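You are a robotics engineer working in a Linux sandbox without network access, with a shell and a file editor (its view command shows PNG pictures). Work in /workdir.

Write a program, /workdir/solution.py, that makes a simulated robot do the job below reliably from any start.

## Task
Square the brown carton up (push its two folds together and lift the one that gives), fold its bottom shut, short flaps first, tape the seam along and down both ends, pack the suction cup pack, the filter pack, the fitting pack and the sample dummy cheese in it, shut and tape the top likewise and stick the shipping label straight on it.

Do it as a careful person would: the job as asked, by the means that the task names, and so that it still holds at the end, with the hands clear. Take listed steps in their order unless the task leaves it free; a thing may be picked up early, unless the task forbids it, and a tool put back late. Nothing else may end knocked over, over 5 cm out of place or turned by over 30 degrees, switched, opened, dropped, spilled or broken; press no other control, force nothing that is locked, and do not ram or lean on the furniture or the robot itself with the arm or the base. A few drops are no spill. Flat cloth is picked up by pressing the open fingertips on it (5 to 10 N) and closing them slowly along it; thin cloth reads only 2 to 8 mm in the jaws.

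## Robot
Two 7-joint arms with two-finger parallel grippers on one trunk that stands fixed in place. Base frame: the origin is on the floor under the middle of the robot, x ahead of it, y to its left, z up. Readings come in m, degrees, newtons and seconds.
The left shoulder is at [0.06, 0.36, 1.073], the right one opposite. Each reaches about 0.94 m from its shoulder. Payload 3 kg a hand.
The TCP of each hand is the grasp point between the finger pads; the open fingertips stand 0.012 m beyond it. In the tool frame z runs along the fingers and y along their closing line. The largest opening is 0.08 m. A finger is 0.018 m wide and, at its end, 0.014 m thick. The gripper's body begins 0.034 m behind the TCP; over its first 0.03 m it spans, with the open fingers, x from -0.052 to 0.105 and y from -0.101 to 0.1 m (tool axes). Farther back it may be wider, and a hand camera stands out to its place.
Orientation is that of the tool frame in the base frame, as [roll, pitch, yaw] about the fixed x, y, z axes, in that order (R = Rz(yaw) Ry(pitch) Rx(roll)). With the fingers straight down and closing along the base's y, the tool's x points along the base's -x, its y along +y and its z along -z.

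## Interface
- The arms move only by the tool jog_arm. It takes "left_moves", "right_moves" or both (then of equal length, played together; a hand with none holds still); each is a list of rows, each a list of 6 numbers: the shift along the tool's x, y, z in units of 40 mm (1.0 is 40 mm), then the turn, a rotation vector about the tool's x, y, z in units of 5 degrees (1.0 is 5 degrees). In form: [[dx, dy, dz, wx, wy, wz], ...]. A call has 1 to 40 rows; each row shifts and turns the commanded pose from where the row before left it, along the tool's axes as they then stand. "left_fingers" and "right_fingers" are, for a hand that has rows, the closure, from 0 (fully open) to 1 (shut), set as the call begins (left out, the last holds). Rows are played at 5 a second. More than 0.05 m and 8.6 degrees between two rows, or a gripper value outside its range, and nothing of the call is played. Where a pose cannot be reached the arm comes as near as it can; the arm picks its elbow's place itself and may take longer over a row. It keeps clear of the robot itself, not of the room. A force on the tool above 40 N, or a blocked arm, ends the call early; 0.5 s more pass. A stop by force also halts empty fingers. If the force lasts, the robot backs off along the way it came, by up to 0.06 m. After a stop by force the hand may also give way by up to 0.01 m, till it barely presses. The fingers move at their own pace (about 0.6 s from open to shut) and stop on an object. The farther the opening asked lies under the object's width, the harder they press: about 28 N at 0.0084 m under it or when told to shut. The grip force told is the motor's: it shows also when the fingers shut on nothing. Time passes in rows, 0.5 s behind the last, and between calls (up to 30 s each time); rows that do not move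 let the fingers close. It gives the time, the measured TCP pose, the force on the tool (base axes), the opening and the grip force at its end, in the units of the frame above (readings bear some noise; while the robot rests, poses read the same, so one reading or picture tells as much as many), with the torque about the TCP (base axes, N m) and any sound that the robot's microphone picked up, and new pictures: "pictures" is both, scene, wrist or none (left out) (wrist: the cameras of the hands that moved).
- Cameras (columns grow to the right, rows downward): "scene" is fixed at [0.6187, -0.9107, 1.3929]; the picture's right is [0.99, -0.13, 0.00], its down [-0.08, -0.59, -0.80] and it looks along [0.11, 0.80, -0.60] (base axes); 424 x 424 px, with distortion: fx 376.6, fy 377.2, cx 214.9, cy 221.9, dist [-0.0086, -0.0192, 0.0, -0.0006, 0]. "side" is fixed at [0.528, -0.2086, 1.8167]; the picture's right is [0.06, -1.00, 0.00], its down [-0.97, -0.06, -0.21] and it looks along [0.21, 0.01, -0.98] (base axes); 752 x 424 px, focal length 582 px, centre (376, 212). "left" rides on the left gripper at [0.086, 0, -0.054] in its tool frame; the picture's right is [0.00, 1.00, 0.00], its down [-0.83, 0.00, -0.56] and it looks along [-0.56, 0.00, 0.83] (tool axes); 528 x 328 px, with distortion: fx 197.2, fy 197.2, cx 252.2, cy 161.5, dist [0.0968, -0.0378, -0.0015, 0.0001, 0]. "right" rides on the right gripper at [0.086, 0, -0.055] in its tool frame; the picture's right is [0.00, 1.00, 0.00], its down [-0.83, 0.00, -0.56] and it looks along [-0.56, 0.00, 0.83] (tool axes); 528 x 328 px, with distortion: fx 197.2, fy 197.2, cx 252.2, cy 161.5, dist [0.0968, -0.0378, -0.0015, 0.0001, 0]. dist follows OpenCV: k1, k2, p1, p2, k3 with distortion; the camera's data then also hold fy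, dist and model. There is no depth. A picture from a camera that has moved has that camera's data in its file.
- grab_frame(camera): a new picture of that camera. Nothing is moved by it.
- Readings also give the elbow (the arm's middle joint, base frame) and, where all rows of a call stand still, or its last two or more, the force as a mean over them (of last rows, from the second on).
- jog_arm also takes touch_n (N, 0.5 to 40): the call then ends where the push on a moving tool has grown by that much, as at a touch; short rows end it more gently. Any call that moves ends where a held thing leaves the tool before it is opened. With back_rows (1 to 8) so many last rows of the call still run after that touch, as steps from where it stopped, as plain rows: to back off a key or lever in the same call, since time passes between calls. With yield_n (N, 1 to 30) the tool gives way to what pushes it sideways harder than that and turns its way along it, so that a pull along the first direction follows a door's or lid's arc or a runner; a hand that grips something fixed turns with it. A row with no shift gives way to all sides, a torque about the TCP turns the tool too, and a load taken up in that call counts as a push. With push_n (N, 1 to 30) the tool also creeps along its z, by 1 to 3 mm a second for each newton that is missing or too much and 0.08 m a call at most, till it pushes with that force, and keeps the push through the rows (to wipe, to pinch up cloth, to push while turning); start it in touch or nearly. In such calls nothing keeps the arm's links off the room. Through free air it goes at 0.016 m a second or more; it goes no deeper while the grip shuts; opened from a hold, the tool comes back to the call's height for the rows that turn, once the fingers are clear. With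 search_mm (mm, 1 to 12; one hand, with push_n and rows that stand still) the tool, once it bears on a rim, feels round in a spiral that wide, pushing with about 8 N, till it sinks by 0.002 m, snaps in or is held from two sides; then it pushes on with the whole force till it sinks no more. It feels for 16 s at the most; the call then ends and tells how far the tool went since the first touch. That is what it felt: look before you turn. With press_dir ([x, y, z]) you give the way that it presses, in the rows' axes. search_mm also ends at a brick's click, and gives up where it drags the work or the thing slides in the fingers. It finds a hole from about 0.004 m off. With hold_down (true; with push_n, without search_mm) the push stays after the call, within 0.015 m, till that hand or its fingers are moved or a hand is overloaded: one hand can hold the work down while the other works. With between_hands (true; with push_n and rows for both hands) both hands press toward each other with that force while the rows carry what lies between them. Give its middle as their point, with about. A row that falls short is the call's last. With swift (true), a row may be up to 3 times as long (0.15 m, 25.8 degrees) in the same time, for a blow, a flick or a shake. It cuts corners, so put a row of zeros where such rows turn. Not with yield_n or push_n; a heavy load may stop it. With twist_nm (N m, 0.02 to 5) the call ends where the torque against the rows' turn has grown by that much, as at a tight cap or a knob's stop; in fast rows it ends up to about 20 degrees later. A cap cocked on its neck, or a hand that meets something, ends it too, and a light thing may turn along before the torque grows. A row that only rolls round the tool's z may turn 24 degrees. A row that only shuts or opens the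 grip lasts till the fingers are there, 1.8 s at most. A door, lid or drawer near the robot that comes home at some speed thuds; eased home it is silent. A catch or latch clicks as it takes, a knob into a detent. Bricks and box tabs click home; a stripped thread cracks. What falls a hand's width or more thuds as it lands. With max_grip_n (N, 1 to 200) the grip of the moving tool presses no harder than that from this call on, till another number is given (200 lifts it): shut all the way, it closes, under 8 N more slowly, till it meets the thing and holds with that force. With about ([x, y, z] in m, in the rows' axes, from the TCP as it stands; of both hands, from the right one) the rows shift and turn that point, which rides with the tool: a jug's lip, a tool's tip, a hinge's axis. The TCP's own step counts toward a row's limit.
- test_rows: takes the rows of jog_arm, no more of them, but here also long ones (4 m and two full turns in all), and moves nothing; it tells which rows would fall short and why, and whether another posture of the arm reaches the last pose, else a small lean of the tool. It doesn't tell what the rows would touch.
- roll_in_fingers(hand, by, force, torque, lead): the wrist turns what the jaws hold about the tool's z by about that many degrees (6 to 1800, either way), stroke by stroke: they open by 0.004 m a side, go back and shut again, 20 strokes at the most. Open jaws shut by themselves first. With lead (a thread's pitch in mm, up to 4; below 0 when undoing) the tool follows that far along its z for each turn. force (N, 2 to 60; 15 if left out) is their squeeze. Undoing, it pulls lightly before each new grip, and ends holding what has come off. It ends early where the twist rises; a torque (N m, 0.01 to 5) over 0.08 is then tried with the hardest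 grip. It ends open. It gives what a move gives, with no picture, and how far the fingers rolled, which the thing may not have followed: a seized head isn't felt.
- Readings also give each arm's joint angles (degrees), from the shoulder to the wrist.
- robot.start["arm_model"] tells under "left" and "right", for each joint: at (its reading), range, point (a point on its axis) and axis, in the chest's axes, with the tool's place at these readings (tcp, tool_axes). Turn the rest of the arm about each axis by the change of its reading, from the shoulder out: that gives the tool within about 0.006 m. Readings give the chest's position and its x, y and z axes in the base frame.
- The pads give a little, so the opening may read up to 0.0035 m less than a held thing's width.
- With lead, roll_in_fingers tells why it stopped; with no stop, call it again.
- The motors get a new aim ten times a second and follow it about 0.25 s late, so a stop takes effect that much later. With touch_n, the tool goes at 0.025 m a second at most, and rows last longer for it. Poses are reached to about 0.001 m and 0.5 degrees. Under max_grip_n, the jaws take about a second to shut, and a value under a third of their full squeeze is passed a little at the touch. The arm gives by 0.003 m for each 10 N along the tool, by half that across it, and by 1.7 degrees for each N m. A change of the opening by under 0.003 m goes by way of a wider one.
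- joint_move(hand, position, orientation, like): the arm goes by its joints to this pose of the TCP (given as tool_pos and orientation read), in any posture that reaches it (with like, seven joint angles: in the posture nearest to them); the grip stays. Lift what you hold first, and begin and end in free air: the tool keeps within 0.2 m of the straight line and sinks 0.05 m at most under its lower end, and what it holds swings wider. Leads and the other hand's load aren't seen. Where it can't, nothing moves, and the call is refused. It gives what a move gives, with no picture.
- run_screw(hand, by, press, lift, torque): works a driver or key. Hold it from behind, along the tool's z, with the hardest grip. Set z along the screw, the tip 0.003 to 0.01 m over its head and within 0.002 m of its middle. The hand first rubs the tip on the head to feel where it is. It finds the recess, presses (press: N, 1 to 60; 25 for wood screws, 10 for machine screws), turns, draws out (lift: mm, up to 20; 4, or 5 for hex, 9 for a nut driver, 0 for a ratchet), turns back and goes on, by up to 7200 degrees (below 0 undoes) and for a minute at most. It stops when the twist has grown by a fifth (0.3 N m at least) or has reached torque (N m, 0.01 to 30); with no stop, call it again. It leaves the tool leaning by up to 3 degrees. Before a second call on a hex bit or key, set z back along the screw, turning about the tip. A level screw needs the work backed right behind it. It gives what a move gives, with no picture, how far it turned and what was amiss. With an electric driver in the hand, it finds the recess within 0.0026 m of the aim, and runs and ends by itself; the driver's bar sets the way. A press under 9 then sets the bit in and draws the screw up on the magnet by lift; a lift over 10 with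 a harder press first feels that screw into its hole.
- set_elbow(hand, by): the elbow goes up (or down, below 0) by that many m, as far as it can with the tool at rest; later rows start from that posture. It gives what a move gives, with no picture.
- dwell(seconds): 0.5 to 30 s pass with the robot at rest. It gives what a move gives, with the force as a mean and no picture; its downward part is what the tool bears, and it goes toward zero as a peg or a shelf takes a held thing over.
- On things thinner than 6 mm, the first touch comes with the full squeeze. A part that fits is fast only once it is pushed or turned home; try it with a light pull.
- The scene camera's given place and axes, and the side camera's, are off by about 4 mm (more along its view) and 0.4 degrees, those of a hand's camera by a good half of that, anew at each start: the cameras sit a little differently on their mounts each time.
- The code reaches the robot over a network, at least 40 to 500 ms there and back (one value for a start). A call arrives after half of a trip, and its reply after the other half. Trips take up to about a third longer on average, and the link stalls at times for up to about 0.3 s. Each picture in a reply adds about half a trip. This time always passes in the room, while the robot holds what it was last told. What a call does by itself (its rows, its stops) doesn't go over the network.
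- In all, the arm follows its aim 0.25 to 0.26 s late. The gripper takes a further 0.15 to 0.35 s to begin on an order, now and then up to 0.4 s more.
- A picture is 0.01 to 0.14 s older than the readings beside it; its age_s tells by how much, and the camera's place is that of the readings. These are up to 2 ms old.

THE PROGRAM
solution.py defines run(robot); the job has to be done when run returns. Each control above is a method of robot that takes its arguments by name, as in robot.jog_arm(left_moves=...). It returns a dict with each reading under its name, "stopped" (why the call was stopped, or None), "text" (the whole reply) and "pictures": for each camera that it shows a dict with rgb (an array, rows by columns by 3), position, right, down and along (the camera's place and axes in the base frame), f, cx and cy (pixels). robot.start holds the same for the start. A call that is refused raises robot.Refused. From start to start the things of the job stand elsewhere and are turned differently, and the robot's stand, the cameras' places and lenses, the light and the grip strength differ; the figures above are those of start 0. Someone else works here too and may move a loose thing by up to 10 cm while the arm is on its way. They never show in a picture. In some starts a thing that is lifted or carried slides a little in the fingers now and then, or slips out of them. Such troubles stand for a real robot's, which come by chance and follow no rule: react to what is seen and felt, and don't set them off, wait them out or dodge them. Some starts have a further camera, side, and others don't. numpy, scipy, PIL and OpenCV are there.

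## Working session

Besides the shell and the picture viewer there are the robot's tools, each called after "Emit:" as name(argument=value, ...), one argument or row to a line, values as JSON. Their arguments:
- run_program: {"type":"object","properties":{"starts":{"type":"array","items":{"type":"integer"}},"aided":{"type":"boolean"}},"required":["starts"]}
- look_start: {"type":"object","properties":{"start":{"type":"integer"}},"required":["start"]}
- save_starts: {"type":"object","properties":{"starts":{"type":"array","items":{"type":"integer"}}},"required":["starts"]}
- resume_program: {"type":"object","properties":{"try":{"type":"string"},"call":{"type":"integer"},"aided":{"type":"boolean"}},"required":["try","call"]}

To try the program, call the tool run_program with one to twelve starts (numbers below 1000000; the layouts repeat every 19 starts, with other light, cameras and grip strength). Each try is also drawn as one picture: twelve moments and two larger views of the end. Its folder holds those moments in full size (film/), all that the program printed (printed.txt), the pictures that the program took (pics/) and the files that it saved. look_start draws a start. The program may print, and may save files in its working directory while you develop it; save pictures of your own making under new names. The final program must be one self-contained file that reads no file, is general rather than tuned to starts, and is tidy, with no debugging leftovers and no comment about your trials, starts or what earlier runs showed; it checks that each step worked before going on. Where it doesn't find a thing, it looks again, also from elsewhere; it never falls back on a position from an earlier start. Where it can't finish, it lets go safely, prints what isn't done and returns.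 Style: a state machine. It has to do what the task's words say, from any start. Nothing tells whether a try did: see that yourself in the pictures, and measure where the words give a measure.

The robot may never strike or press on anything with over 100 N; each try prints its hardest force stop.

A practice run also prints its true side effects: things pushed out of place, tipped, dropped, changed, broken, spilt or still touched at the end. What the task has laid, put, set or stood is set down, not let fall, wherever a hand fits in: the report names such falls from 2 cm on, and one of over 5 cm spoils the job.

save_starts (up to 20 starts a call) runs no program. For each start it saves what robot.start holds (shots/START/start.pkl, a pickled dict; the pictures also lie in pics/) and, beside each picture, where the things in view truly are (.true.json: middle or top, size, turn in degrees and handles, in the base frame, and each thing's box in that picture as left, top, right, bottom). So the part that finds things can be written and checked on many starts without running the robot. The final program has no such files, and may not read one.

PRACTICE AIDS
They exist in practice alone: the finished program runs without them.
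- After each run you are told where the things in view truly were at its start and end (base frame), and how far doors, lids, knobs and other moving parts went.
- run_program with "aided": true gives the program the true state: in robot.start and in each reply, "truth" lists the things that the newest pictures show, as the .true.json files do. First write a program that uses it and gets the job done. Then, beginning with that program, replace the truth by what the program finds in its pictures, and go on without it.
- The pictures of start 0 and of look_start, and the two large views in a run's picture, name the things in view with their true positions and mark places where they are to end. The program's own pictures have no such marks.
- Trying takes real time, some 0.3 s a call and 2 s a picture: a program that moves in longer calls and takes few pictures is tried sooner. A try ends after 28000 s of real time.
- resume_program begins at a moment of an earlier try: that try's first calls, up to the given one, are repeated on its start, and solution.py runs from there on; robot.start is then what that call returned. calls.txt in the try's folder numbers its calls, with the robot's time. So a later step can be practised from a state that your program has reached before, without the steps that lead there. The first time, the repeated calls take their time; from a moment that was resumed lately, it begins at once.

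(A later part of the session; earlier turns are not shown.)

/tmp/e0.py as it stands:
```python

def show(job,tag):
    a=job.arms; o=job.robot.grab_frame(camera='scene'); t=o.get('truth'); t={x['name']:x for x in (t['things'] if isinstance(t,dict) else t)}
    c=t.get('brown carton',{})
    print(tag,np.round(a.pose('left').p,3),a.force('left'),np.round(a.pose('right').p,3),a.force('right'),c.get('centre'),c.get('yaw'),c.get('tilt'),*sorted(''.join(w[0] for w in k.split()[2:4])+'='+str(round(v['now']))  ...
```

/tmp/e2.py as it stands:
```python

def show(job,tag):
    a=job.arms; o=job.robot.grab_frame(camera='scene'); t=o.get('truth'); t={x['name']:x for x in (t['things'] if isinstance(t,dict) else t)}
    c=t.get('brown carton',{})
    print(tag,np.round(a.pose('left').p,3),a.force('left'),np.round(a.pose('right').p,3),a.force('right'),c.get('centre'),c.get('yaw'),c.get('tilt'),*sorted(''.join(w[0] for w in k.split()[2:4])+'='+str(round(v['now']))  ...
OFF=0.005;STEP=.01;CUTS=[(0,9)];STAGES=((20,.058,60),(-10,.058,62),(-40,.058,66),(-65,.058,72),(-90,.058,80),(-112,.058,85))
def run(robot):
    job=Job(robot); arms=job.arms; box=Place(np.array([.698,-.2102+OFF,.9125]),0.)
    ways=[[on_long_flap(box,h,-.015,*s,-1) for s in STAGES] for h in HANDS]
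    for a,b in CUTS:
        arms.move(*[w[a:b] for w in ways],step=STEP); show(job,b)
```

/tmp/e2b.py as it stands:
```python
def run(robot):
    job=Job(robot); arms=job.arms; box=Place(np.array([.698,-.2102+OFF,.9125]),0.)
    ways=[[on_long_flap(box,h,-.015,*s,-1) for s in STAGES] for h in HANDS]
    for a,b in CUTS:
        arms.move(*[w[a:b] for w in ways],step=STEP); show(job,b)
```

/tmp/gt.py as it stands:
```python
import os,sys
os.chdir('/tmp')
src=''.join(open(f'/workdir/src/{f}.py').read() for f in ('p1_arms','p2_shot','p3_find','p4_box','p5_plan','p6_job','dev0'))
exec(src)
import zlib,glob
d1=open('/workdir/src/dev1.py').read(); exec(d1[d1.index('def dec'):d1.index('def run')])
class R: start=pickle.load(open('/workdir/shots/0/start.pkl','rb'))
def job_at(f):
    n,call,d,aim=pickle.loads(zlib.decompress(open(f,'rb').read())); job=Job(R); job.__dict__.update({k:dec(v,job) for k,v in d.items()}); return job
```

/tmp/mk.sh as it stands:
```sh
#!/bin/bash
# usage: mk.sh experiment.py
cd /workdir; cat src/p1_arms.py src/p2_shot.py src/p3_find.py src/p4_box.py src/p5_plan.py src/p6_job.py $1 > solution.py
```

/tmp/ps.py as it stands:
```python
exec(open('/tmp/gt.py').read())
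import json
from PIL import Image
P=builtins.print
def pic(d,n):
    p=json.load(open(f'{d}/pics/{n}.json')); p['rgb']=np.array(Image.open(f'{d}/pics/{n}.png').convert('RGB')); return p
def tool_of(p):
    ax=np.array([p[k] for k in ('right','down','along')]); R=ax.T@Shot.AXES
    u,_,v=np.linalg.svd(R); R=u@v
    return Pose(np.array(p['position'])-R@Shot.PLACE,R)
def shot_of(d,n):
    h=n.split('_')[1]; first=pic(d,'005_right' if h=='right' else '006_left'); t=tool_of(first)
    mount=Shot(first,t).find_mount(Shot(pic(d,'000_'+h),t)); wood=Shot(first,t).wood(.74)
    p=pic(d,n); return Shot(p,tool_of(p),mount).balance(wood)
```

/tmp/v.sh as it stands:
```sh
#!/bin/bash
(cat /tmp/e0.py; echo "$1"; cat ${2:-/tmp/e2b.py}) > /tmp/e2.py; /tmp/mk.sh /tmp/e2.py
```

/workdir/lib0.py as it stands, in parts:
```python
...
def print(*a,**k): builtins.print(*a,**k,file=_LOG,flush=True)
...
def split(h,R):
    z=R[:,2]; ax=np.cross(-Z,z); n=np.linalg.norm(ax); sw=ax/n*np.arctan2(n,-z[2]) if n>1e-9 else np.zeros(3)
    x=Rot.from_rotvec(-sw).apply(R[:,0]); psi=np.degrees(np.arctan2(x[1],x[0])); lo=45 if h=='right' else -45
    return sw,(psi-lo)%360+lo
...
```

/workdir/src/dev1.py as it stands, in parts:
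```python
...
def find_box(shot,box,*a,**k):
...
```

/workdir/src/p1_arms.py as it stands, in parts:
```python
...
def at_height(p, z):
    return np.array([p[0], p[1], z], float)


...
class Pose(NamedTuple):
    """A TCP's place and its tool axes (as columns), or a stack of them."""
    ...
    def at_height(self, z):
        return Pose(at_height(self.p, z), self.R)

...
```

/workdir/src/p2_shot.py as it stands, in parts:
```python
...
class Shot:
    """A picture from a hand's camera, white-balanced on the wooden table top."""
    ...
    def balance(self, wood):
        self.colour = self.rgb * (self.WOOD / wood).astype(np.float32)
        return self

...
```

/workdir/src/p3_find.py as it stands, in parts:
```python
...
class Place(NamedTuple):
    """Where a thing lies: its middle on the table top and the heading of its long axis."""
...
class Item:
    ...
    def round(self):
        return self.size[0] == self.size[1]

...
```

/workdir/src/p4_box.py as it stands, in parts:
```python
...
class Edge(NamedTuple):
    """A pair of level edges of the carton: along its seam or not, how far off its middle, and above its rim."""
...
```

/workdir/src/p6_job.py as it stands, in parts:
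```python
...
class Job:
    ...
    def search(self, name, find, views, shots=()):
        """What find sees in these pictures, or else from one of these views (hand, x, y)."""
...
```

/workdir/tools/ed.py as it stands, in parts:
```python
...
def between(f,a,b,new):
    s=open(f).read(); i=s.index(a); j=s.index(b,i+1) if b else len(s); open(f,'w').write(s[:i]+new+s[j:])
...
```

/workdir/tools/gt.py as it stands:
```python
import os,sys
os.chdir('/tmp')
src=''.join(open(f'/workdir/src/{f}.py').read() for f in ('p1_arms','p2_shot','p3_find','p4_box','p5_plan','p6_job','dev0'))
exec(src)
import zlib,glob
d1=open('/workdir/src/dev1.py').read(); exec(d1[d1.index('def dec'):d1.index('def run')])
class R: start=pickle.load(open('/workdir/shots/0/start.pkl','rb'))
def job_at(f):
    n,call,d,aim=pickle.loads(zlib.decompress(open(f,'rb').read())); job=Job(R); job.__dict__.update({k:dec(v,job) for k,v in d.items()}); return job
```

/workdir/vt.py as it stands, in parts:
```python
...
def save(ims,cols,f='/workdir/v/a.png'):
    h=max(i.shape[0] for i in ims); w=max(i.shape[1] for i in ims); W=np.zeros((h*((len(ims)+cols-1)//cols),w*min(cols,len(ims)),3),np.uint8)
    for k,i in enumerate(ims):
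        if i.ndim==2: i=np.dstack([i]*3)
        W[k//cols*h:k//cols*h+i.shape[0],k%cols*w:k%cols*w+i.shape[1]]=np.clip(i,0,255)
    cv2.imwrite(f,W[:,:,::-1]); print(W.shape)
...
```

Emit:
resume_program(
  try="082_start215",
  call=150,
)

```text
start 215: the program ran to its end; ended at 366 s after 4 calls; force stops 0; side effects: sp carton back bottom is still touched; sp gun is still touched; picture: runs/090_start215/film.png
truly, at the start (base frame, m): brown carton middle [0.665, -0.257, 0.742], turned -95.0 degrees; suction cup pack middle [0.634, -0.067, 0.758], turned 103.0 degrees; brown carton inside top [0.623, -0.254, 0.818], turned -95.0 degrees; filter pack middle [0.664, 0.062, 0.76], turned -31.0 degrees; fitting pack middle [0.847, 0.071, 0.754], turned 32.0 degrees; sample dummy cheese middle [0.689, 0.159, 0.758], turned 175.0 degrees; shipping label middle [0.824, -0.052, 0.815], turned -95.0 degrees; brown carton left bottom flap middle [0.585, -0.22, 0.748], turned to 0.0 degrees (shut 90.0, open 0.0); brown carton front bottom flap middle [0.579, -0.25, 0.742], turned to 0.0 degrees (shut 90.0, open 0.0); brown carton back bottom flap middle [0.566, -0.399, 0.751], turned to 0.0 degrees (shut 90.0, open 0.0); brown carton left wall middle [0.668, -0.227, 0.748], turned to 2.0 degrees (shut 90.0, open 0.0); brown carton back wall middle [0.653, -0.407, 0.751], turned to 178.0 degrees (shut 90.0, open 0.0); brown carton left top flap middle [0.75, -0.234, 0.748], turned to 0.0 degrees (shut 90.0, open 0.0); brown carton front top flap middle [0.751, -0.265, 0.742], turned to 0.0 degrees (shut 90.0, open 0.0); brown carton back top flap middle [0.739, -0.414, 0.751], turned to 0.0 degrees (shut 90.0, open 0.0)
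truly, at the end (base frame, m): brown carton middle [0.69, -0.329, 0.864], turned 1.0 degrees; suction cup pack middle [0.59, 0.0, 0.758], turned 111.0 degrees; brown carton inside top [0.689, -0.253, 0.906], turned 1.0 degrees; filter pack middle [0.664, 0.062, 0.76], turned -31.0 degrees; fitting pack middle [0.821, 0.113, 0.754], turned 32.0 degrees; sample dummy cheese middle [0.689, 0.159, 0.758], turned 175.0 degrees; shipping label middle [0.824, -0.052, 0.815], turned -95.0 degrees; brown carton back bottom flap middle [0.694, -0.214, 0.912], turned to 90.2 degrees (shut 90.0, open 0.0); brown carton back wall middle [0.694, -0.176, 0.864], turned to 92.2 degrees (shut 90.0, open 0.0); brown carton right bottom flap middle [0.761, -0.25, 0.908], turned to 89.9 degrees (shut 90.0, open 0.0); brown carton left bottom flap middle [0.623, -0.255, 0.908], turned to 89.9 degrees (shut 90.0, open 0.0); blue tape gun middle [0.504, -0.257, 0.987], turned -2.0 degrees; brown carton front bottom flap middle [0.69, -0.291, 0.912], turned to 90.2 degrees (shut 90.0, open 0.0); brown carton right wall middle [0.799, -0.251, 0.864], turned to 87.8 degrees (shut 90.0, open 0.0); brown carton left wall middle [0.585, -0.254, 0.864], turned to 87.8 degrees (shut 90.0, open 0.0); brown carton back top flap middle [0.694, -0.176, 0.778], turned to 0.2 degrees (shut 90.0, open 0.0)
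truly, parts that move: brown carton left bottom flap turns from 90 (shut) to 0 (open) degrees: 0 at the start, 0 to 90 on the way, 89.9 at the end; brown carton front bottom flap turns from 90 (shut) to 0 (open) degrees: 0 at the start, 0 to 90.3 on the way, 90.2 at the end; brown carton back bottom flap turns from 90 (shut) to 0 (open) degrees: 0 at the start, 0 to 90.3 on the way, 90.2 at the end; brown carton left wall turns from 90 (shut) to 0 (open) degrees: 2 at the start, 2 to 87.8 on the way, 87.8 at the end; brown carton back wall turns from 90 (shut) to 0 (open) degrees: 178 at the start, 92.2 to 178 on the way, 92.2 at the end; brown carton left top flap turns from 90 (shut) to 0 (open) degrees: 0 at the start, 0 to 0 on the way, 0 at the end; brown carton front top flap turns from 90 (shut) to 0 (open) degrees: 0 at the start, 0 to 0 on the way, 0 at the end; brown carton back top flap turns from 90 (shut) to 0 (open) degrees: 0 at the start, 0 to 0.2 on the way, 0.2 at the end
time 365.6
stopped None
left_tool_pos [0.6916, -0.1864, 0.9287]
left_orientation [179.8, 35.6, 90.8]
left_contact_force [-1.5, -0.2, 14.1]
left_grip_width 0.0564
left_elbow [0.3499, 0.2368, 1.1706]
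left_joint angles [13.9, 60.2, 37.7, 66.2, -3.0, 39.7, -58.0]
right_tool_pos [0.4398, -0.2532, 1.0261]
right_orientation [113.3, -26.6, 137.0]
right_contact_force [-2.0, 0.4, -5.1]
right_elbow [-0.0174, -0.307, 1.3837]
right_joint angles [-19.7, -30.4, 17.6, 167.5, 101.4, 62.9, -15.2]
right_grip_width 0.0257
["right joints allow a turn about the tool's z of: [130.0, -190.0]"]
```

```bash
cd /workdir && rm -f v/a.png && python3 - <<'E'
from PIL import Image
a=[Image.open(f'runs/{r}_start215/probe.png') for r in ('089','090')]
print(a[0].size)
M=Image.new('RGB',(a[0].width,2*a[0].height))
for i,im in enumerate(a): M.paste(im,(0,i*im.height))
M.crop((0,0,min(M.width,1800),M.height)).save('v/a.png')
E
```

```text
(2232, 480)
```

View /workdir/v/a.png

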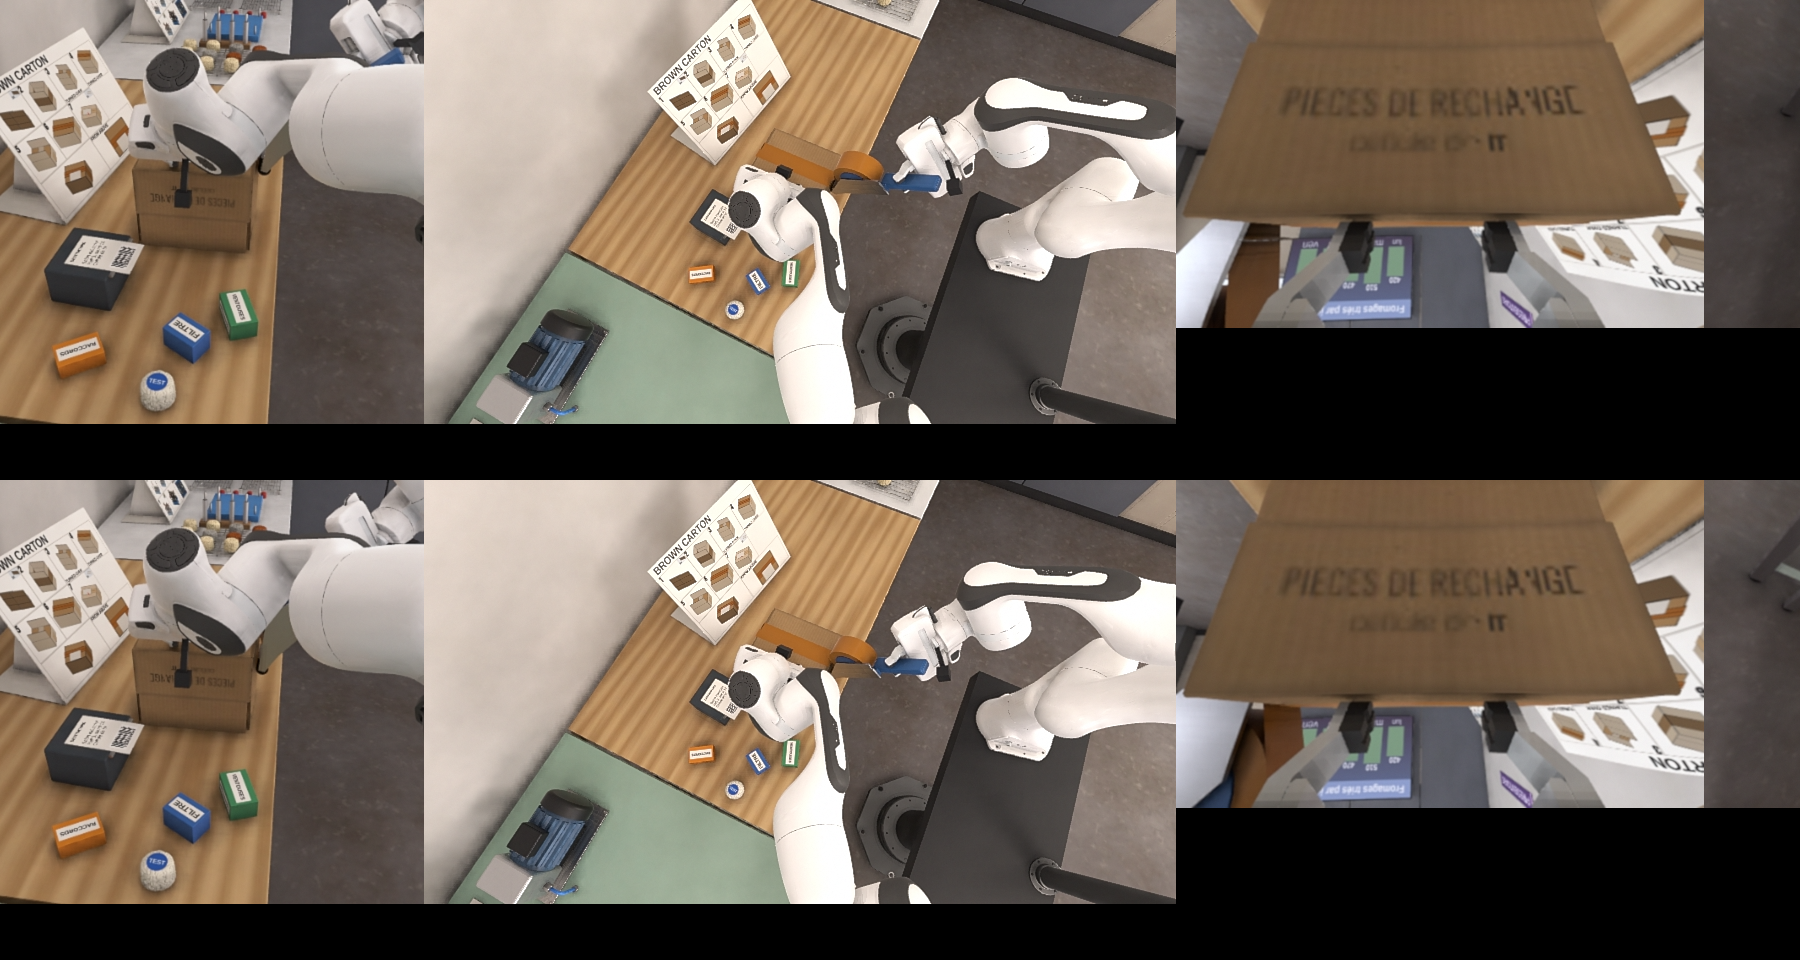

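```bash
cd /workdir; python3 - <<'E'
import glob,re
rows=[]
for f in sorted(glob.glob('/workdir/runs/0[6-8]*_start*/log.txt')):
    if int(f.split('/')[-2][:3])<66: continue
    t=open(f).read()
    for m in re.finditer(r'STATE (cut_tape\S*).*?\n(.*?)STATE',t,re.S):
        b=m.group(2)
        r=re.findall(r'roll_on_end.*?F\[(\S+) \S+ \S+\] w(\S+) g(\d+)([^\n]*)',b)
        tip=len(re.findall(r'cut_tape:',b))-3
        cov=re.search(r'tape cover \[[^\]]*\].*?tape cover (\[[^\]]*\])',t[m.end():],re.S)
        if r: rows.append((int(r[0][2]),f.split('/')[-2],m.group(1)[8:],len(r)-4,[x[0]+('r' if 'rip' in x[3] else '')+('S' if 'snap' in x[3] else '') for x in r],r[-1][1],tip,cov and cov.group(1)))
rows.sort()
for r in rows[:34]: print(*r[:4],' '.join(r[4]),*r[5:])
print(len(rows)); 
from collections import Counter
print(Counter(r[3] for r in rows), Counter(r[0] for r in rows))
E
```

```text
20 081_start204  1 -2.6 -1.2 -2.7 -3.0r -4.1 0.0241 3 [0.8  0.71 0.62]
20 081_start204 _top 1 -2.8 -3.0r -3.5 -3.5r -4.6rS 0.0245 3 [0.83 0.66 0.56]
20 088_start215  2 -1.8r -2.5 -3.0 -2.3 -3.3r -3.4 0.0247 2 [0.87 0.81 0.81]
21 073_start182  4 -2.4 -2.5 -1.3 -2.3 -4.1 -3.0r -3.0 -3.3 0.0258 2 [0.86 0.81 0.76]
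21 073_start182 _top 2 -2.0 -3.7 -3.5r -3.8 -4.2r -3.6 0.0243 3 [0.85 0.75 0.7 ]
21 081_start200  2 -1.1 -2.6 -3.6r -3.4 -3.9r -4.0 0.0244 3 [0.83 0.79 0.77]
21 081_start200 _top 1 -3.5r -2.3 -3.0 -4.8r -4.1rS 0.0242 3 [0.82 0.78 0.72]
22 068_start164  3 -1.8 -1.8 -2.8 -2.3 -4.1 -3.1r -4.9 0.0253 2 [0.75 0.7  0.7 ]
22 068_start164 _top 1 -3.0 -2.2r -3.6 -3.7r -4.7rS 0.0240 3 [0.79 0.67 0.6 ]
23 073_start177  1 -2.6 -3.4r -3.2 -3.1r -4.9 0.0235 3 [0.84 0.75 0.73]
23 073_start177 _top 1 -3.7 -4.2 -3.5 -2.6r -5.1rS 0.0241 3 [0.8  0.73 0.65]
23 073_start184  1 -3.6 -2.5 -3.5 -4.3r -3.6 0.0235 3 [0.81 0.77 0.74]
23 073_start184 _top 1 -2.7r -1.8 -3.8 -3.6r -3.9rS 0.0246 3 [0.81 0.73 0.7 ]
23 073_start186  2 -2.5 -3.3 -3.0r -3.5 -5.6r -3.3 0.0238 3 [0.86 0.82 0.78]
23 073_start186 _top 1 -2.8r -3.0 -2.4 -4.9r -4.0rS 0.0237 3 [0.87 0.8  0.74]
24 072_start170  1 -2.9 -3.6r -3.1 -3.8r -3.2 0.0233 3 [0.84 0.75 0.73]
24 072_start170 _top 1 -3.2 -2.8r -4.5 -2.0r -3.4rS 0.0234 3 [0.79 0.72 0.66]
24 081_start201 _top 2 -2.1r -3.5 -3.2 -5.8 -4.1r -4.5rS 0.0238 3 [0.84 0.77 0.72]
24 081_start203  1 -3.1 -3.7r -2.8 -4.3r -5.5 0.0238 3 [0.87 0.79 0.77]
24 081_start203 _top 1 -3.3 -4.8r -3.9 -4.4r -4.8rS 0.0231 3 [0.84 0.76 0.71]
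25 072_start174  1 -3.4 -2.7r -4.9 -3.3r -3.9 0.0234 3 [0.77 0.71 0.68]
25 076_start197  2 -2.0 -3.0 -4.3r -4.6 -6.4r -3.3 0.0235 3 [0.88 0.86 0.84]
25 076_start197 _top 1 -3.4r -4.6r -4.4 -4.6r -5.5 0.0233 3 [0.88 0.81 0.77]
25 081_start201  1 -3.0r -4.0r -2.2 -4.7r -4.0 0.0237 3 [0.85 0.78 0.75]
26 072_start174 _top 1 -3.2r -5.0 -5.0 -5.7r -4.0rS 0.0233 3 [0.8  0.71 0.67]
26 081_start209 _top 2 -2.5 -3.2 -5.1r -5.5 -2.1r -4.7 0.0234 3 [0.86 0.76 0.7 ]
27 067_start139  2 -7.3 -13.5 -14.2 -18.6 -19.9 -23.0 0.0229 1 [0.82 0.71 0.7 ]
27 081_start209  2 -2.3 -3.3 -4.7r -4.0 -5.2r -5.5 0.0236 3 [0.82 0.75 0.75]
28 081_start205  2 -2.2 -3.6r -3.2r -4.1 -2.5r -6.8 0.0232 3 [0.86 0.79 0.78]
28 081_start205 _top 2 -1.3 -4.1r -4.8 -5.7 -5.7r -6.4rS 0.0228 4 [0.86 0.77 0.73]
29 068_start163  1 -3.4 -4.7r -5.6 -1.4r -4.7 0.0228 4 [0.84 0.76 0.74]
29 068_start163 _top 1 -3.3 -5.8r -3.3 -5.1 -5.7r 0.0230 4 [0.84 0.76 0.7 ]
29 088_start216  1 -2.7 -3.0r -3.4 -4.4r -5.1 0.0228 4 [0.83 0.76 0.74]
30 072_start152  1 -3.7 -3.8r -3.9 -5.0r -4.0 0.0233 4 [0.84 0.75 0.71]
108
Counter({1: 88, 2: 18, 4: 1, 3: 1}) Counter({43: 10, 42: 9, 23: 6, 30: 6, 33: 6, 40: 6, 45: 6, 24: 5, 38: 5, 41: 5, 21: 4, 25: 4, 31: 4, 34: 4, 37: 4, 20: 3, 29: 3, 36: 3, 39: 3, 22: 2, 26: 2, 27: 2, 28: 2, 32: 2, 35: 2})
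```

```bash
cd /workdir && cat > /tmp/x.py <<'E'
exec(open('/tmp/ps.py').read())
d='/workdir/runs/082_start216'
top=Edge(False,.1065,.072)
OUTLINES['floor']=(Edge(True,.075,0.),top,Edge(True,.075,-.172),Edge(False,.105,-.168))
OUTLINES['floor2']=(top,Edge(True,.075,-.172))
for a in (15,22,30,45): OUTLINES[a]=(Edge(True,.075,0.),top,Edge(True,.0765+.076*sin(a),.076*cos(a)))
for n,sk in (('079',0),('093',0),('106',0),('119',0)):
    s=shot_of(d,n+'_right'); t=tool_of(pic(d,n+'_right')); box=Place(at_height(t.tip,.912),0.)
    P(n,t.tip)
    for fl in ('spread','floor','floor2',15,22,30,45):
      for reach in (.11,.2):
        b,k=find_box(s,box,sk,fl,reach); P('   ',fl,reach,b.p,round(b.yaw,1),k,round(b.score,3),end='')
      P()
E
python3 - < /tmp/x.py
```

```text
079 [ 0.7    -0.2106  1.0834]
    spread 0.11 [ 0.697  -0.2428  0.912 ] -0.8 0.0 0.569    spread 0.2 [ 0.697  -0.2434  0.912 ] -1.1 0.0 0.57
    floor 0.11 [ 0.697 -0.212  0.912] 0.6 0.0 0.491    floor 0.2 [ 0.697 -0.212  0.912] 0.6 0.0 0.491
    floor2 0.11 [ 0.698 -0.211  0.912] 0.6 0.0 0.6    floor2 0.2 [ 0.6976 -0.211   0.912 ] 0.8 0.0 0.6
    15 0.11 [ 0.6974 -0.1784  0.912 ] 0.8 0.0 0.457    15 0.2 [ 0.6974 -0.1784  0.912 ] 0.8 0.0 0.457
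    22 0.11 [ 0.6974 -0.2388  0.912 ] -0.1 0.0 0.466    22 0.2 [ 0.6976 -0.242   0.912 ] -1.9 0.0 0.466
    30 0.11 [ 0.697 -0.244  0.912] -0.5 0.0 0.498    30 0.2 [ 0.697 -0.244  0.912] -0.5 0.0 0.498
    45 0.11 [ 0.6974 -0.2406  0.912 ] 0.8 0.0 0.448    45 0.2 [ 0.697 -0.243  0.912] -1.3 0.0 0.45
093 [ 0.6957 -0.2119  1.0816]
    spread 0.11 [ 0.7111 -0.1883  0.912 ] -1.9 0.0 0.452    spread 0.2 [ 0.7111 -0.1883  0.912 ] -1.9 0.0 0.452
    floor 0.11 [ 0.6781 -0.1359  0.912 ] -2.5 0.0 0.523    floor 0.2 [ 0.6781 -0.1359  0.912 ] -2.5 0.0 0.523
    floor2 0.11 [ 0.6907 -0.1373  0.912 ] -2.2 0.0 0.46    floor2 0.2 [ 0.6907 -0.1373  0.912 ] -2.2 0.0 0.46
    15 0.11 [ 0.6783 -0.1355  0.912 ] -1.9 0.0 0.457    15 0.2 [ 0.6783 -0.1355  0.912 ] -1.9 0.0 0.457
    22 0.11 [ 0.6783 -0.1413  0.912 ] -1.9 0.0 0.413    22 0.2 [ 0.6783 -0.1413  0.912 ] -1.9 0.0 0.413
    30 0.11 [ 0.6787 -0.1355  0.912 ] -1.7 0.0 0.456    30 0.2 [ 0.6787 -0.1355  0.912 ] -1.7 0.0 0.456
    45 0.11 [ 0.7111 -0.1883  0.912 ] -1.7 0.0 0.321    45 0.2 [ 0.7111 -0.1883  0.912 ] -1.7 0.0 0.321
106 [ 0.7066 -0.2298  1.0833]
    spread 0.11 [ 0.7124 -0.2564  0.912 ] 4.8 0.0 0.38    spread 0.2 [ 0.6912 -0.1424  0.912 ] 4.5 0.0 0.411
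    floor 0.11 [ 0.6902 -0.1402  0.912 ] 4.5 0.0 0.379    floor 0.2 [ 0.6902 -0.1402  0.912 ] 4.5 0.0 0.379
    floor2 0.11 [ 0.696  -0.2284  0.912 ] 4.0 0.0 0.38    floor2 0.2 [ 0.6906 -0.1344  0.912 ] 4.5 0.0 0.416
    15 0.11 [ 0.715  -0.2908  0.912 ] 4.2 0.0 0.408    15 0.2 [ 0.715  -0.2908  0.912 ] 4.2 0.0 0.408
    22 0.11 [ 0.714  -0.2908  0.912 ] 3.7 0.0 0.366    22 0.2 [ 0.6892 -0.1114  0.912 ] 2.8 0.0 0.403
    30 0.11 [ 0.7124 -0.2568  0.912 ] 5.0 0.0 0.352    30 0.2 [ 0.688  -0.1068  0.912 ] 4.8 0.0 0.415
    45 0.11 [ 0.712  -0.2568  0.912 ] 4.8 0.0 0.335    45 0.2 [ 0.712  -0.2568  0.912 ] 4.8 0.0 0.335
119 [ 0.7022 -0.2234  1.0838]
    spread 0.11 [ 0.687 -0.154  0.912] 3.5 0.0 0.416    spread 0.2 [ 0.686  -0.1136  0.912 ] 4.1 0.0 0.467
    floor 0.11 [ 0.6876 -0.1558  0.912 ] 4.3 0.0 0.389    floor 0.2 [ 0.6876 -0.1558  0.912 ] 4.3 0.0 0.389
    floor2 0.11 [ 0.6938 -0.2438  0.912 ] 4.5 0.0 0.367    floor2 0.2 [ 0.6878 -0.1576  0.912 ] 4.2 0.0 0.387
    15 0.11 [ 0.6858 -0.1134  0.912 ] 4.2 0.0 0.459    15 0.2 [ 0.6858 -0.1134  0.912 ] 4.2 0.0 0.459
    22 0.11 [ 0.6852 -0.1188  0.912 ] 2.2 0.0 0.43    22 0.2 [ 0.6852 -0.1188  0.912 ] 2.2 0.0 0.43
    30 0.11 [ 0.6862 -0.1134  0.912 ] 4.2 0.0 0.446    30 0.2 [ 0.6862 -0.1134  0.912 ] 4.2 0.0 0.446
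    45 0.11 [ 0.7108 -0.2634  0.912 ] 4.8 0.0 0.357    45 0.2 [ 0.7108 -0.2634  0.912 ] 4.8 0.0 0.357
```

```bash
cd /workdir && ls runs/084_start216/film runs/083_start216/film runs/082_start216/film; python3 - <<'E'
import glob,re
import numpy as np
rows=[]
for f in sorted(glob.glob('/workdir/runs/0[5-8]*_start*/log.txt')):
    if int(f.split('/')[-2][:3])<55: continue
    t=open(f).read()
    for m in re.finditer(r'STATE (spread_flaps\S*).*?\n(.*?)STATE',t,re.S):
        r=re.findall(r'L\[(.*?)\] F\[(.*?)\].*?q\[(.*?)\] R\[(.*?)\] F\[(.*?)\].*?q\[(.*?)\]([^\n]*)',m.group(2))
        ts=re.findall(r't=(\d+)',m.group(2))
        if len(r)>=4: rows.append((f.split('/')[-2],m.group(1)[12:],r[-3][2],r[-2][2],r[-3][5],r[-2][5],r[-3][6],r[-2][1],r[-2][4],int(ts[-2])-int(ts[-3])))
print(len(rows))
for r in [r for r in rows if not r[1]][-16:]: print(*r,sep=' | ')
E
```

```text
runs/082_start216/film:
00_0s.png
01_23s.png
02_34s.png
03_55s.png
04_79s.png
05_97s.png
06_125s.png
07_148s.png
08_182s.png
09_218s.png
10_248s.png
11_293s.png

runs/083_start216/film:
00_0s.png
01_13s.png
02_28s.png
03_42s.png
04_55s.png
05_70s.png
06_97s.png
07_118s.png
08_138s.png
09_160s.png
10_182s.png
11_185s.png

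runs/084_start216/film:
00_182s.png
01_182s.png
02_182s.png
03_188s.png
04_188s.png
05_188s.png
06_188s.png
07_188s.png
08_188s.png
09_189s.png
10_189s.png
11_189s.png
236
076_start196 |  | 34 50 8 64 23 50 -65 | 39 51 -3 64 7 62 -57 | -12 19 11 111 32 56 -110 | -5 22 2 113 6 45 -97 |  | -0.6 0.5 4.5 | -1.9 0.3 5.6 | 4
076_start197 |  | 26 46 14 71 19 47 -66 | 33 47 2 73 4 57 -57 | -8 21 10 108 33 56 -108 | -0 24 1 110 6 46 -94 |  | 1.2 -1.7 5.0 | -1.4 2.6 7.4 | 4
081_start199 |  | 18 44 24 79 12 43 -64 | 25 45 12 77 -5 56 -54 | -7 21 12 108 32 54 -106 | 0 24 2 110 6 45 -93 |  | -1.2 -0.8 5.0 | 0.4 2.0 6.0 | 4
081_start200 |  | 20 48 24 71 8 46 -60 | 26 49 13 71 -6 58 -52 | -9 20 11 109 33 55 -109 | -2 24 1 111 6 45 -95 |  | 0.9 -1.5 5.9 | -0.7 1.7 5.1 | 4
081_start201 |  | 32 46 6 71 26 48 -69 | 38 48 -6 72 10 58 -60 | -8 21 10 107 32 56 -108 | -0 24 1 110 6 45 -94 |  | 0.0 0.2 5.0 | -1.8 1.3 6.9 | 4
081_start202 |  | 23 48 20 70 12 46 -62 | 29 48 9 71 -3 58 -53 | -8 21 10 108 33 56 -109 | -1 25 0 110 7 46 -96 |  | 0.3 -1.8 5.5 | -1.2 1.4 4.7 | 4
081_start203 |  | 17 48 27 73 6 45 -60 | 24 48 15 73 -8 58 -51 | -12 22 15 107 30 56 -107 | -3 25 3 110 6 46 -94 |  | 0.2 -2.1 5.3 | -0.9 1.7 5.6 | 4
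081_start204 |  | 19 48 25 72 9 46 -61 | 25 47 13 73 -6 57 -52 | -10 21 14 108 31 55 -107 | -3 24 4 110 5 45 -93 |  | 1.1 -1.2 4.5 | 2.0 1.7 7.1 | 4
081_start205 |  | 23 47 19 72 14 46 -64 | 29 47 8 73 -2 57 -55 | -11 21 14 108 31 55 -107 | -2 24 2 110 6 45 -94 |  | -1.8 -1.2 7.1 | 0.2 -0.1 3.9 | 4
081_start206 |  | 19 48 24 72 10 46 -62 | 26 48 12 72 -6 58 -52 | -16 22 20 108 28 54 -106 | -8 25 9 110 1 46 -91 |  | 0.2 -0.8 5.5 | 0.3 -0.6 4.4 | 4
081_start207 |  | 33 45 4 72 28 48 -70 | 38 47 -6 73 10 58 -61 | -8 21 11 108 32 55 -108 | 1 24 -0 111 7 45 -94 |  | -1.5 -0.8 5.7 | -2.4 0.7 6.8 | 4
081_start208 |  | 15 50 31 72 3 46 -59 | 22 48 18 73 -12 58 -50 | -12 21 15 108 31 54 -107 | -4 24 5 110 4 45 -92 |  | -0.8 -0.5 4.7 | -1.9 1.6 6.2 | 4
081_start209 |  | 19 47 24 73 9 46 -62 | 25 47 13 73 -6 57 -53 | -8 21 10 108 32 55 -108 | 2 24 -1 111 8 45 -95 |  | -0.2 -1.2 8.7 | -0.6 0.2 3.8 | 4
081_start210 |  | 32 45 6 71 27 49 -70 | 38 47 -5 72 9 58 -60 | -11 21 14 109 31 54 -107 | -2 24 2 111 6 45 -93 |  | -1.1 -0.9 3.2 | 1.5 0.8 7.1 | 4
088_start215 |  | 23 53 26 63 5 48 -58 | 28 52 14 64 -8 61 -49 | -12 20 11 109 32 57 -111 | -5 23 2 112 6 45 -97 |  | 1.1 -0.7 4.0 | -1.4 1.3 3.8 | 4
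088_start216 |  | 28 46 12 72 22 47 -68 | 34 46 0 73 5 57 -57 | -8 21 11 108 32 55 -108 | 1 24 -1 110 7 46 -96 |  | -1.2 0.5 3.9 | 1.1 -0.4 4.6 | 4
```

```bash
cd /workdir && sed -i 's/\.9125/ZZ/' /tmp/e2b.py && /tmp/v.sh "ZZ=.912;OFF=0.0;STEP=.01;CUTS=[(0,9)];STAGES=((20,.058,60),(-10,.058,62),(-40,.058,66),(-65,.058,72),(-90,.058,80),(-112,.058,85))"
```

```text
(no output)
```

Emit:
resume_program(
  try="082_start216",
  call=61,
  aided=true,
)

```text
start 216: the program ran to its end; ended at 188 s after 2 calls; force stops 0; side effects: sp carton back bottom is still touched; sp carton front bottom is still touched; picture: runs/091_start216/film.png
truly, at the start (base frame, m): brown carton middle [0.704, -0.207, 0.742], turned -58.0 degrees; suction cup pack middle [0.599, 0.212, 0.758], turned 96.0 degrees; brown carton inside top [0.668, -0.229, 0.818], turned -58.0 degrees; filter pack middle [0.658, -0.037, 0.76], turned 18.0 degrees; fitting pack middle [0.664, 0.085, 0.754], turned -16.0 degrees; sample dummy cheese middle [0.765, 0.033, 0.758], turned 11.0 degrees; shipping label middle [0.894, 0.159, 0.815], turned -115.0 degrees; brown carton left bottom flap middle [0.618, -0.225, 0.748], turned to 0.0 degrees (shut 90.0, open 0.0); brown carton front bottom flap middle [0.631, -0.253, 0.742], turned to 0.0 degrees (shut 90.0, open 0.0); brown carton left wall middle [0.688, -0.181, 0.748], turned to 2.0 degrees (shut 90.0, open 0.0); brown carton back bottom flap middle [0.711, -0.379, 0.751], turned to 0.0 degrees (shut 90.0, open 0.0); brown carton left top flap middle [0.757, -0.137, 0.748], turned to 0.0 degrees (shut 90.0, open 0.0); brown carton right bottom flap middle [0.73, -0.403, 0.744], turned to -0.0 degrees (shut 90.0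, open 0.0); brown carton back wall middle [0.784, -0.333, 0.751], turned to 178.0 degrees (shut 90.0, open 0.0); brown carton front top flap middle [0.777, -0.16, 0.742], turned to 0.0 degrees (shut 90.0, open 0.0)
truly, at the end (base frame, m): brown carton middle [0.696, -0.29, 0.864], turned 0.0 degrees; suction cup pack middle [0.599, 0.212, 0.758], turned 96.0 degrees; brown carton inside top [0.696, -0.213, 0.906], turned 0.0 degrees; filter pack middle [0.626, 0.02, 0.76], turned 16.0 degrees; fitting pack middle [0.664, 0.085, 0.754], turned -16.0 degrees; shipping label middle [0.894, 0.159, 0.815], turned -115.0 degrees; brown carton front bottom flap middle [0.696, -0.325, 0.899], turned to -110.2 degrees (shut 90.0, open 0.0); brown carton back bottom flap middle [0.695, -0.099, 0.901], turned to -107.0 degrees (shut 90.0, open 0.0); brown carton back wall middle [0.695, -0.136, 0.864], turned to 89.7 degrees (shut 90.0, open 0.0); brown carton front top flap middle [0.696, -0.289, 0.778], turned to 1.4 degrees (shut 90.0, open 0.0); brown carton back top flap middle [0.695, -0.136, 0.778], turned to -0.3 degrees (shut 90.0, open 0.0); brown carton left bottom flap middle [0.588, -0.213, 0.946], turned to -1.5 degrees (shut 90.0, open 0.0); brown carton left wall middle [0.589, -0.213, 0.864], turned to 90.3 degrees (shut 90.0, open 0.0); brown carton right bottom flap middle [0.803, -0.212, 0.946], turned to -1.3 degrees (shut 90.0, open 0.0); brown carton right wall middle [0.803, -0.212, 0.864], turned to 90.3 degrees (shut 90.0, open 0.0); brown carton left top flap middle [0.589, -0.213, 0.781], turned to 0.0 degrees (shut 90.0, open 0.0)
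truly, parts that move: brown carton left bottom flap turns from 90 (shut) to 0 (open) degrees: 0 at the start, -1.5 to 0 on the way, -1.5 at the end; brown carton front bottom flap turns from 90 (shut) to 0 (open) degrees: 0 at the start, -110.2 to 0.1 on the way, -110.2 at the end; brown carton left wall turns from 90 (shut) to 0 (open) degrees: 2 at the start, 2 to 91.4 on the way, 90.3 at the end; brown carton back bottom flap turns from 90 (shut) to 0 (open) degrees: 0 at the start, -107 to 0 on the way, -107 at the end; brown carton left top flap turns from 90 (shut) to 0 (open) degrees: 0 at the start, 0 to 0 on the way, 0 at the end; brown carton right bottom flap turns from 90 (shut) to 0 (open) degrees: -0 at the start, -1.3 to -0 on the way, -1.3 at the end; brown carton back wall turns from 90 (shut) to 0 (open) degrees: 178 at the start, 88.6 to 178 on the way, 89.7 at the end; brown carton front top flap turns from 90 (shut) to 0 (open) degrees: 0 at the start, 0 to 1.4 on the way, 1.4 at the end
9 [ 0.684 -0.077  0.911] [-0.3  0.7  5.4] [ 0.684 -0.344  0.91 ] [1.  1.4 5. ] [0.696, -0.29, 0.864] 0.0 90 bb=-107 fb=-110 lb=-2 rb=-1
```

```bash
cd /workdir && cat > /tmp/x.py <<'E'
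exec(open('/tmp/ps.py').read())
top=Edge(False,.1065,.072)
OUTLINES['floorB']=(Edge(True,.075,0.),top,Edge(True,.075,-.172),Edge(False,.105,-.168))
OUTLINES['floorT']=(Edge(True,.075,0.),top,Edge(True,.075,-.09),Edge(False,.105,-.09))
import time
def load(f):
    p=pickle.load(open(f,'rb')); p['rgb']=cv2.imdecode(p['rgb'],1)
    return p,(Shot(p,Pose(*p['tool']),p['mount']).balance(p['wood']) if 'mount' in p else None)
for d in sorted(glob.glob('/workdir/runs/081_start*'))[:8]:
    seen={}
    for f in sorted(glob.glob(d+'/shot_*right.pkl')):
        p=pickle.load(open(f,'rb')); st=p.get('extra',{}).get('state')
        if st=='true_up' or st in('see_again_top','check_packed_top') and st not in seen: seen[st]=f
    for st,f in seen.items():
        p,s=load(f); box=Place(*p['extra']['box'])
        ref,_=find_box(s,box,0,'spread' if 'check' in st else 'up',.03)
        b,_=find_box(s,Place(ref.p+.05*Y,0.),0,'floorB' if st=='true_up' else 'floorT',.11)
        P(d[-3:],st,np.round(1e3*(b.p-ref.p)[:2]),round(b.score,2),end=' | ')
    P()
E
python3 - < /tmp/x.py
```

```text
199 true_up [-3.  2.] 0.48 | 199 see_again_top [1. 1.] 0.54 | 199 check_packed_top [-1.  0.] 0.6 | 
200 true_up [-1.  1.] 0.53 | 200 see_again_top [-1.  4.] 0.53 | 200 check_packed_top [-0.  0.] 0.6 | 
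201 true_up [-1.  1.] 0.51 | 201 see_again_top [-1.  0.] 0.57 | 201 check_packed_top [-0.  0.] 0.62 | 
202 true_up [0. 0.] 0.52 | 202 see_again_top [-0. -0.] 0.54 | 202 check_packed_top [-1.  0.] 0.62 | 
203 true_up [-1.  1.] 0.44 | 203 see_again_top [-1. -1.] 0.52 | 203 check_packed_top [-1. -0.] 0.59 | 
204 true_up [-1. -1.] 0.55 | 204 see_again_top [-2.  2.] 0.55 | 204 check_packed_top [-3. -0.] 0.61 | 
205 true_up [-1. -1.] 0.53 | 205 see_again_top [-1.  0.] 0.55 | 205 check_packed_top [-2.  0.] 0.61 | 
206 true_up [-2.  1.] 0.49 | 206 see_again_top [-2.  2.] 0.51 | 206 check_packed_top [-1.  0.] 0.59 | 
```

```bash
cd /workdir && cat > /tmp/x.py <<'E'
exec(open('/tmp/ed.py').read())
between(B,'# What shows of the carton from above','def find_box','''def outline(flaps, depth):
    """What shows of the carton from above, by the state of the flaps that are uppermost and the depth of its floor."""
    rim = Edge(True, 0.0775, 0.001), Edge(False, 0.107, 0.0)
    hinges, short_flaps = Edge(True, 0.075, 0.0), Edge(False, 0.1065, 0.072)
    return {"up": (Edge(True, 0.0765, 0.076), short_flaps),
            "parting": (hinges, short_flaps, Edge(True, 0.075, -depth), Edge(False, 0.105, -depth)),
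            "spread": (hinges, short_flaps),
            "ajar": (*rim, Edge(True, 0.0235, 0.0545)),
            "shut": (*rim, Edge(True, 0.0, 0.002))}.get(flaps, rim)


''')
E
cat /tmp/ed.py; grep -n "outline" src/p*.py
```

```text
def sub(f,a,b,n=1):
    s=open(f).read(); assert s.count(a)>=1,(f,a); assert n!=1 or s.count(a)==1,(f,a,s.count(a)); open(f,'w').write(s.replace(a,b))
def between(f,a,b,new):
    s=open(f).read(); i=s.index(a); j=s.index(b,i+1) if b else len(s); open(f,'w').write(s[:i]+new+s[j:])
A,S,F,B,P,J,D=['/workdir/src/'+n+'.py' for n in 'p1_arms p2_shot p3_find p4_box p5_plan p6_job dev1'.split()]
src/p2_shot.py:18:    # The camera's drawn place and axes in the tool frame, and the outline (right, down; mm) that it would see
src/p2_shot.py:53:        outlines = [[(0.036, 0.015), (0.058, 0.015), (0.036, -0.012), (0.062, -0.012)],
src/p2_shot.py:56:            for outline in outlines:
src/p2_shot.py:57:                corners = np.array([(x, side * y, z) for x in (-0.012, 0.012) for y, z in outline])
src/p2_shot.py:81:                outline = self._pad(side, mount)
src/p2_shot.py:82:                corner = np.floor(outline.min(axis=0)).astype(int) - 5
src/p2_shot.py:83:                width, height = np.ceil(outline.max(axis=0)).astype(int) + 6 - corner
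src/p2_shot.py:85:                cv2.fillPoly(drawn, [np.round(8 * (outline - corner) + 3.5).astype(np.int32)], 0)
src/p2_shot.py:90:                middles.append(outline.mean(axis=0) + (np.array(peak) - 3.5) / 8 - reach)
src/p3_find.py:132:    def outlines(self, shot):
src/p3_find.py:133:        """The outlines of the patches of its colour, without and with what may be its label."""
src/p3_find.py:142:        """The place and the size, whichever face is up, that best fit an outline."""
src/p3_find.py:153:            for outline, size, yaw in product(self.outlines(shot), sizes, (0, 60, 120)):
src/p3_find.py:154:                seen = size, shot, (outline @ ways).max(axis=0) + 0.8
src/p5_plan.py:72:    """What is known of the table: its outline, what stands on it and where there is room."""
src/p5_plan.py:86:        outline = cv2.convexHull(cv2.findNonZero((labels == 1 + stats[1:, cv2.CC_STAT_AREA].argmax()).astype(np.uint8)))
src/p5_plan.py:87:        cv2.fillConvexPoly(top, outline, 1)
```

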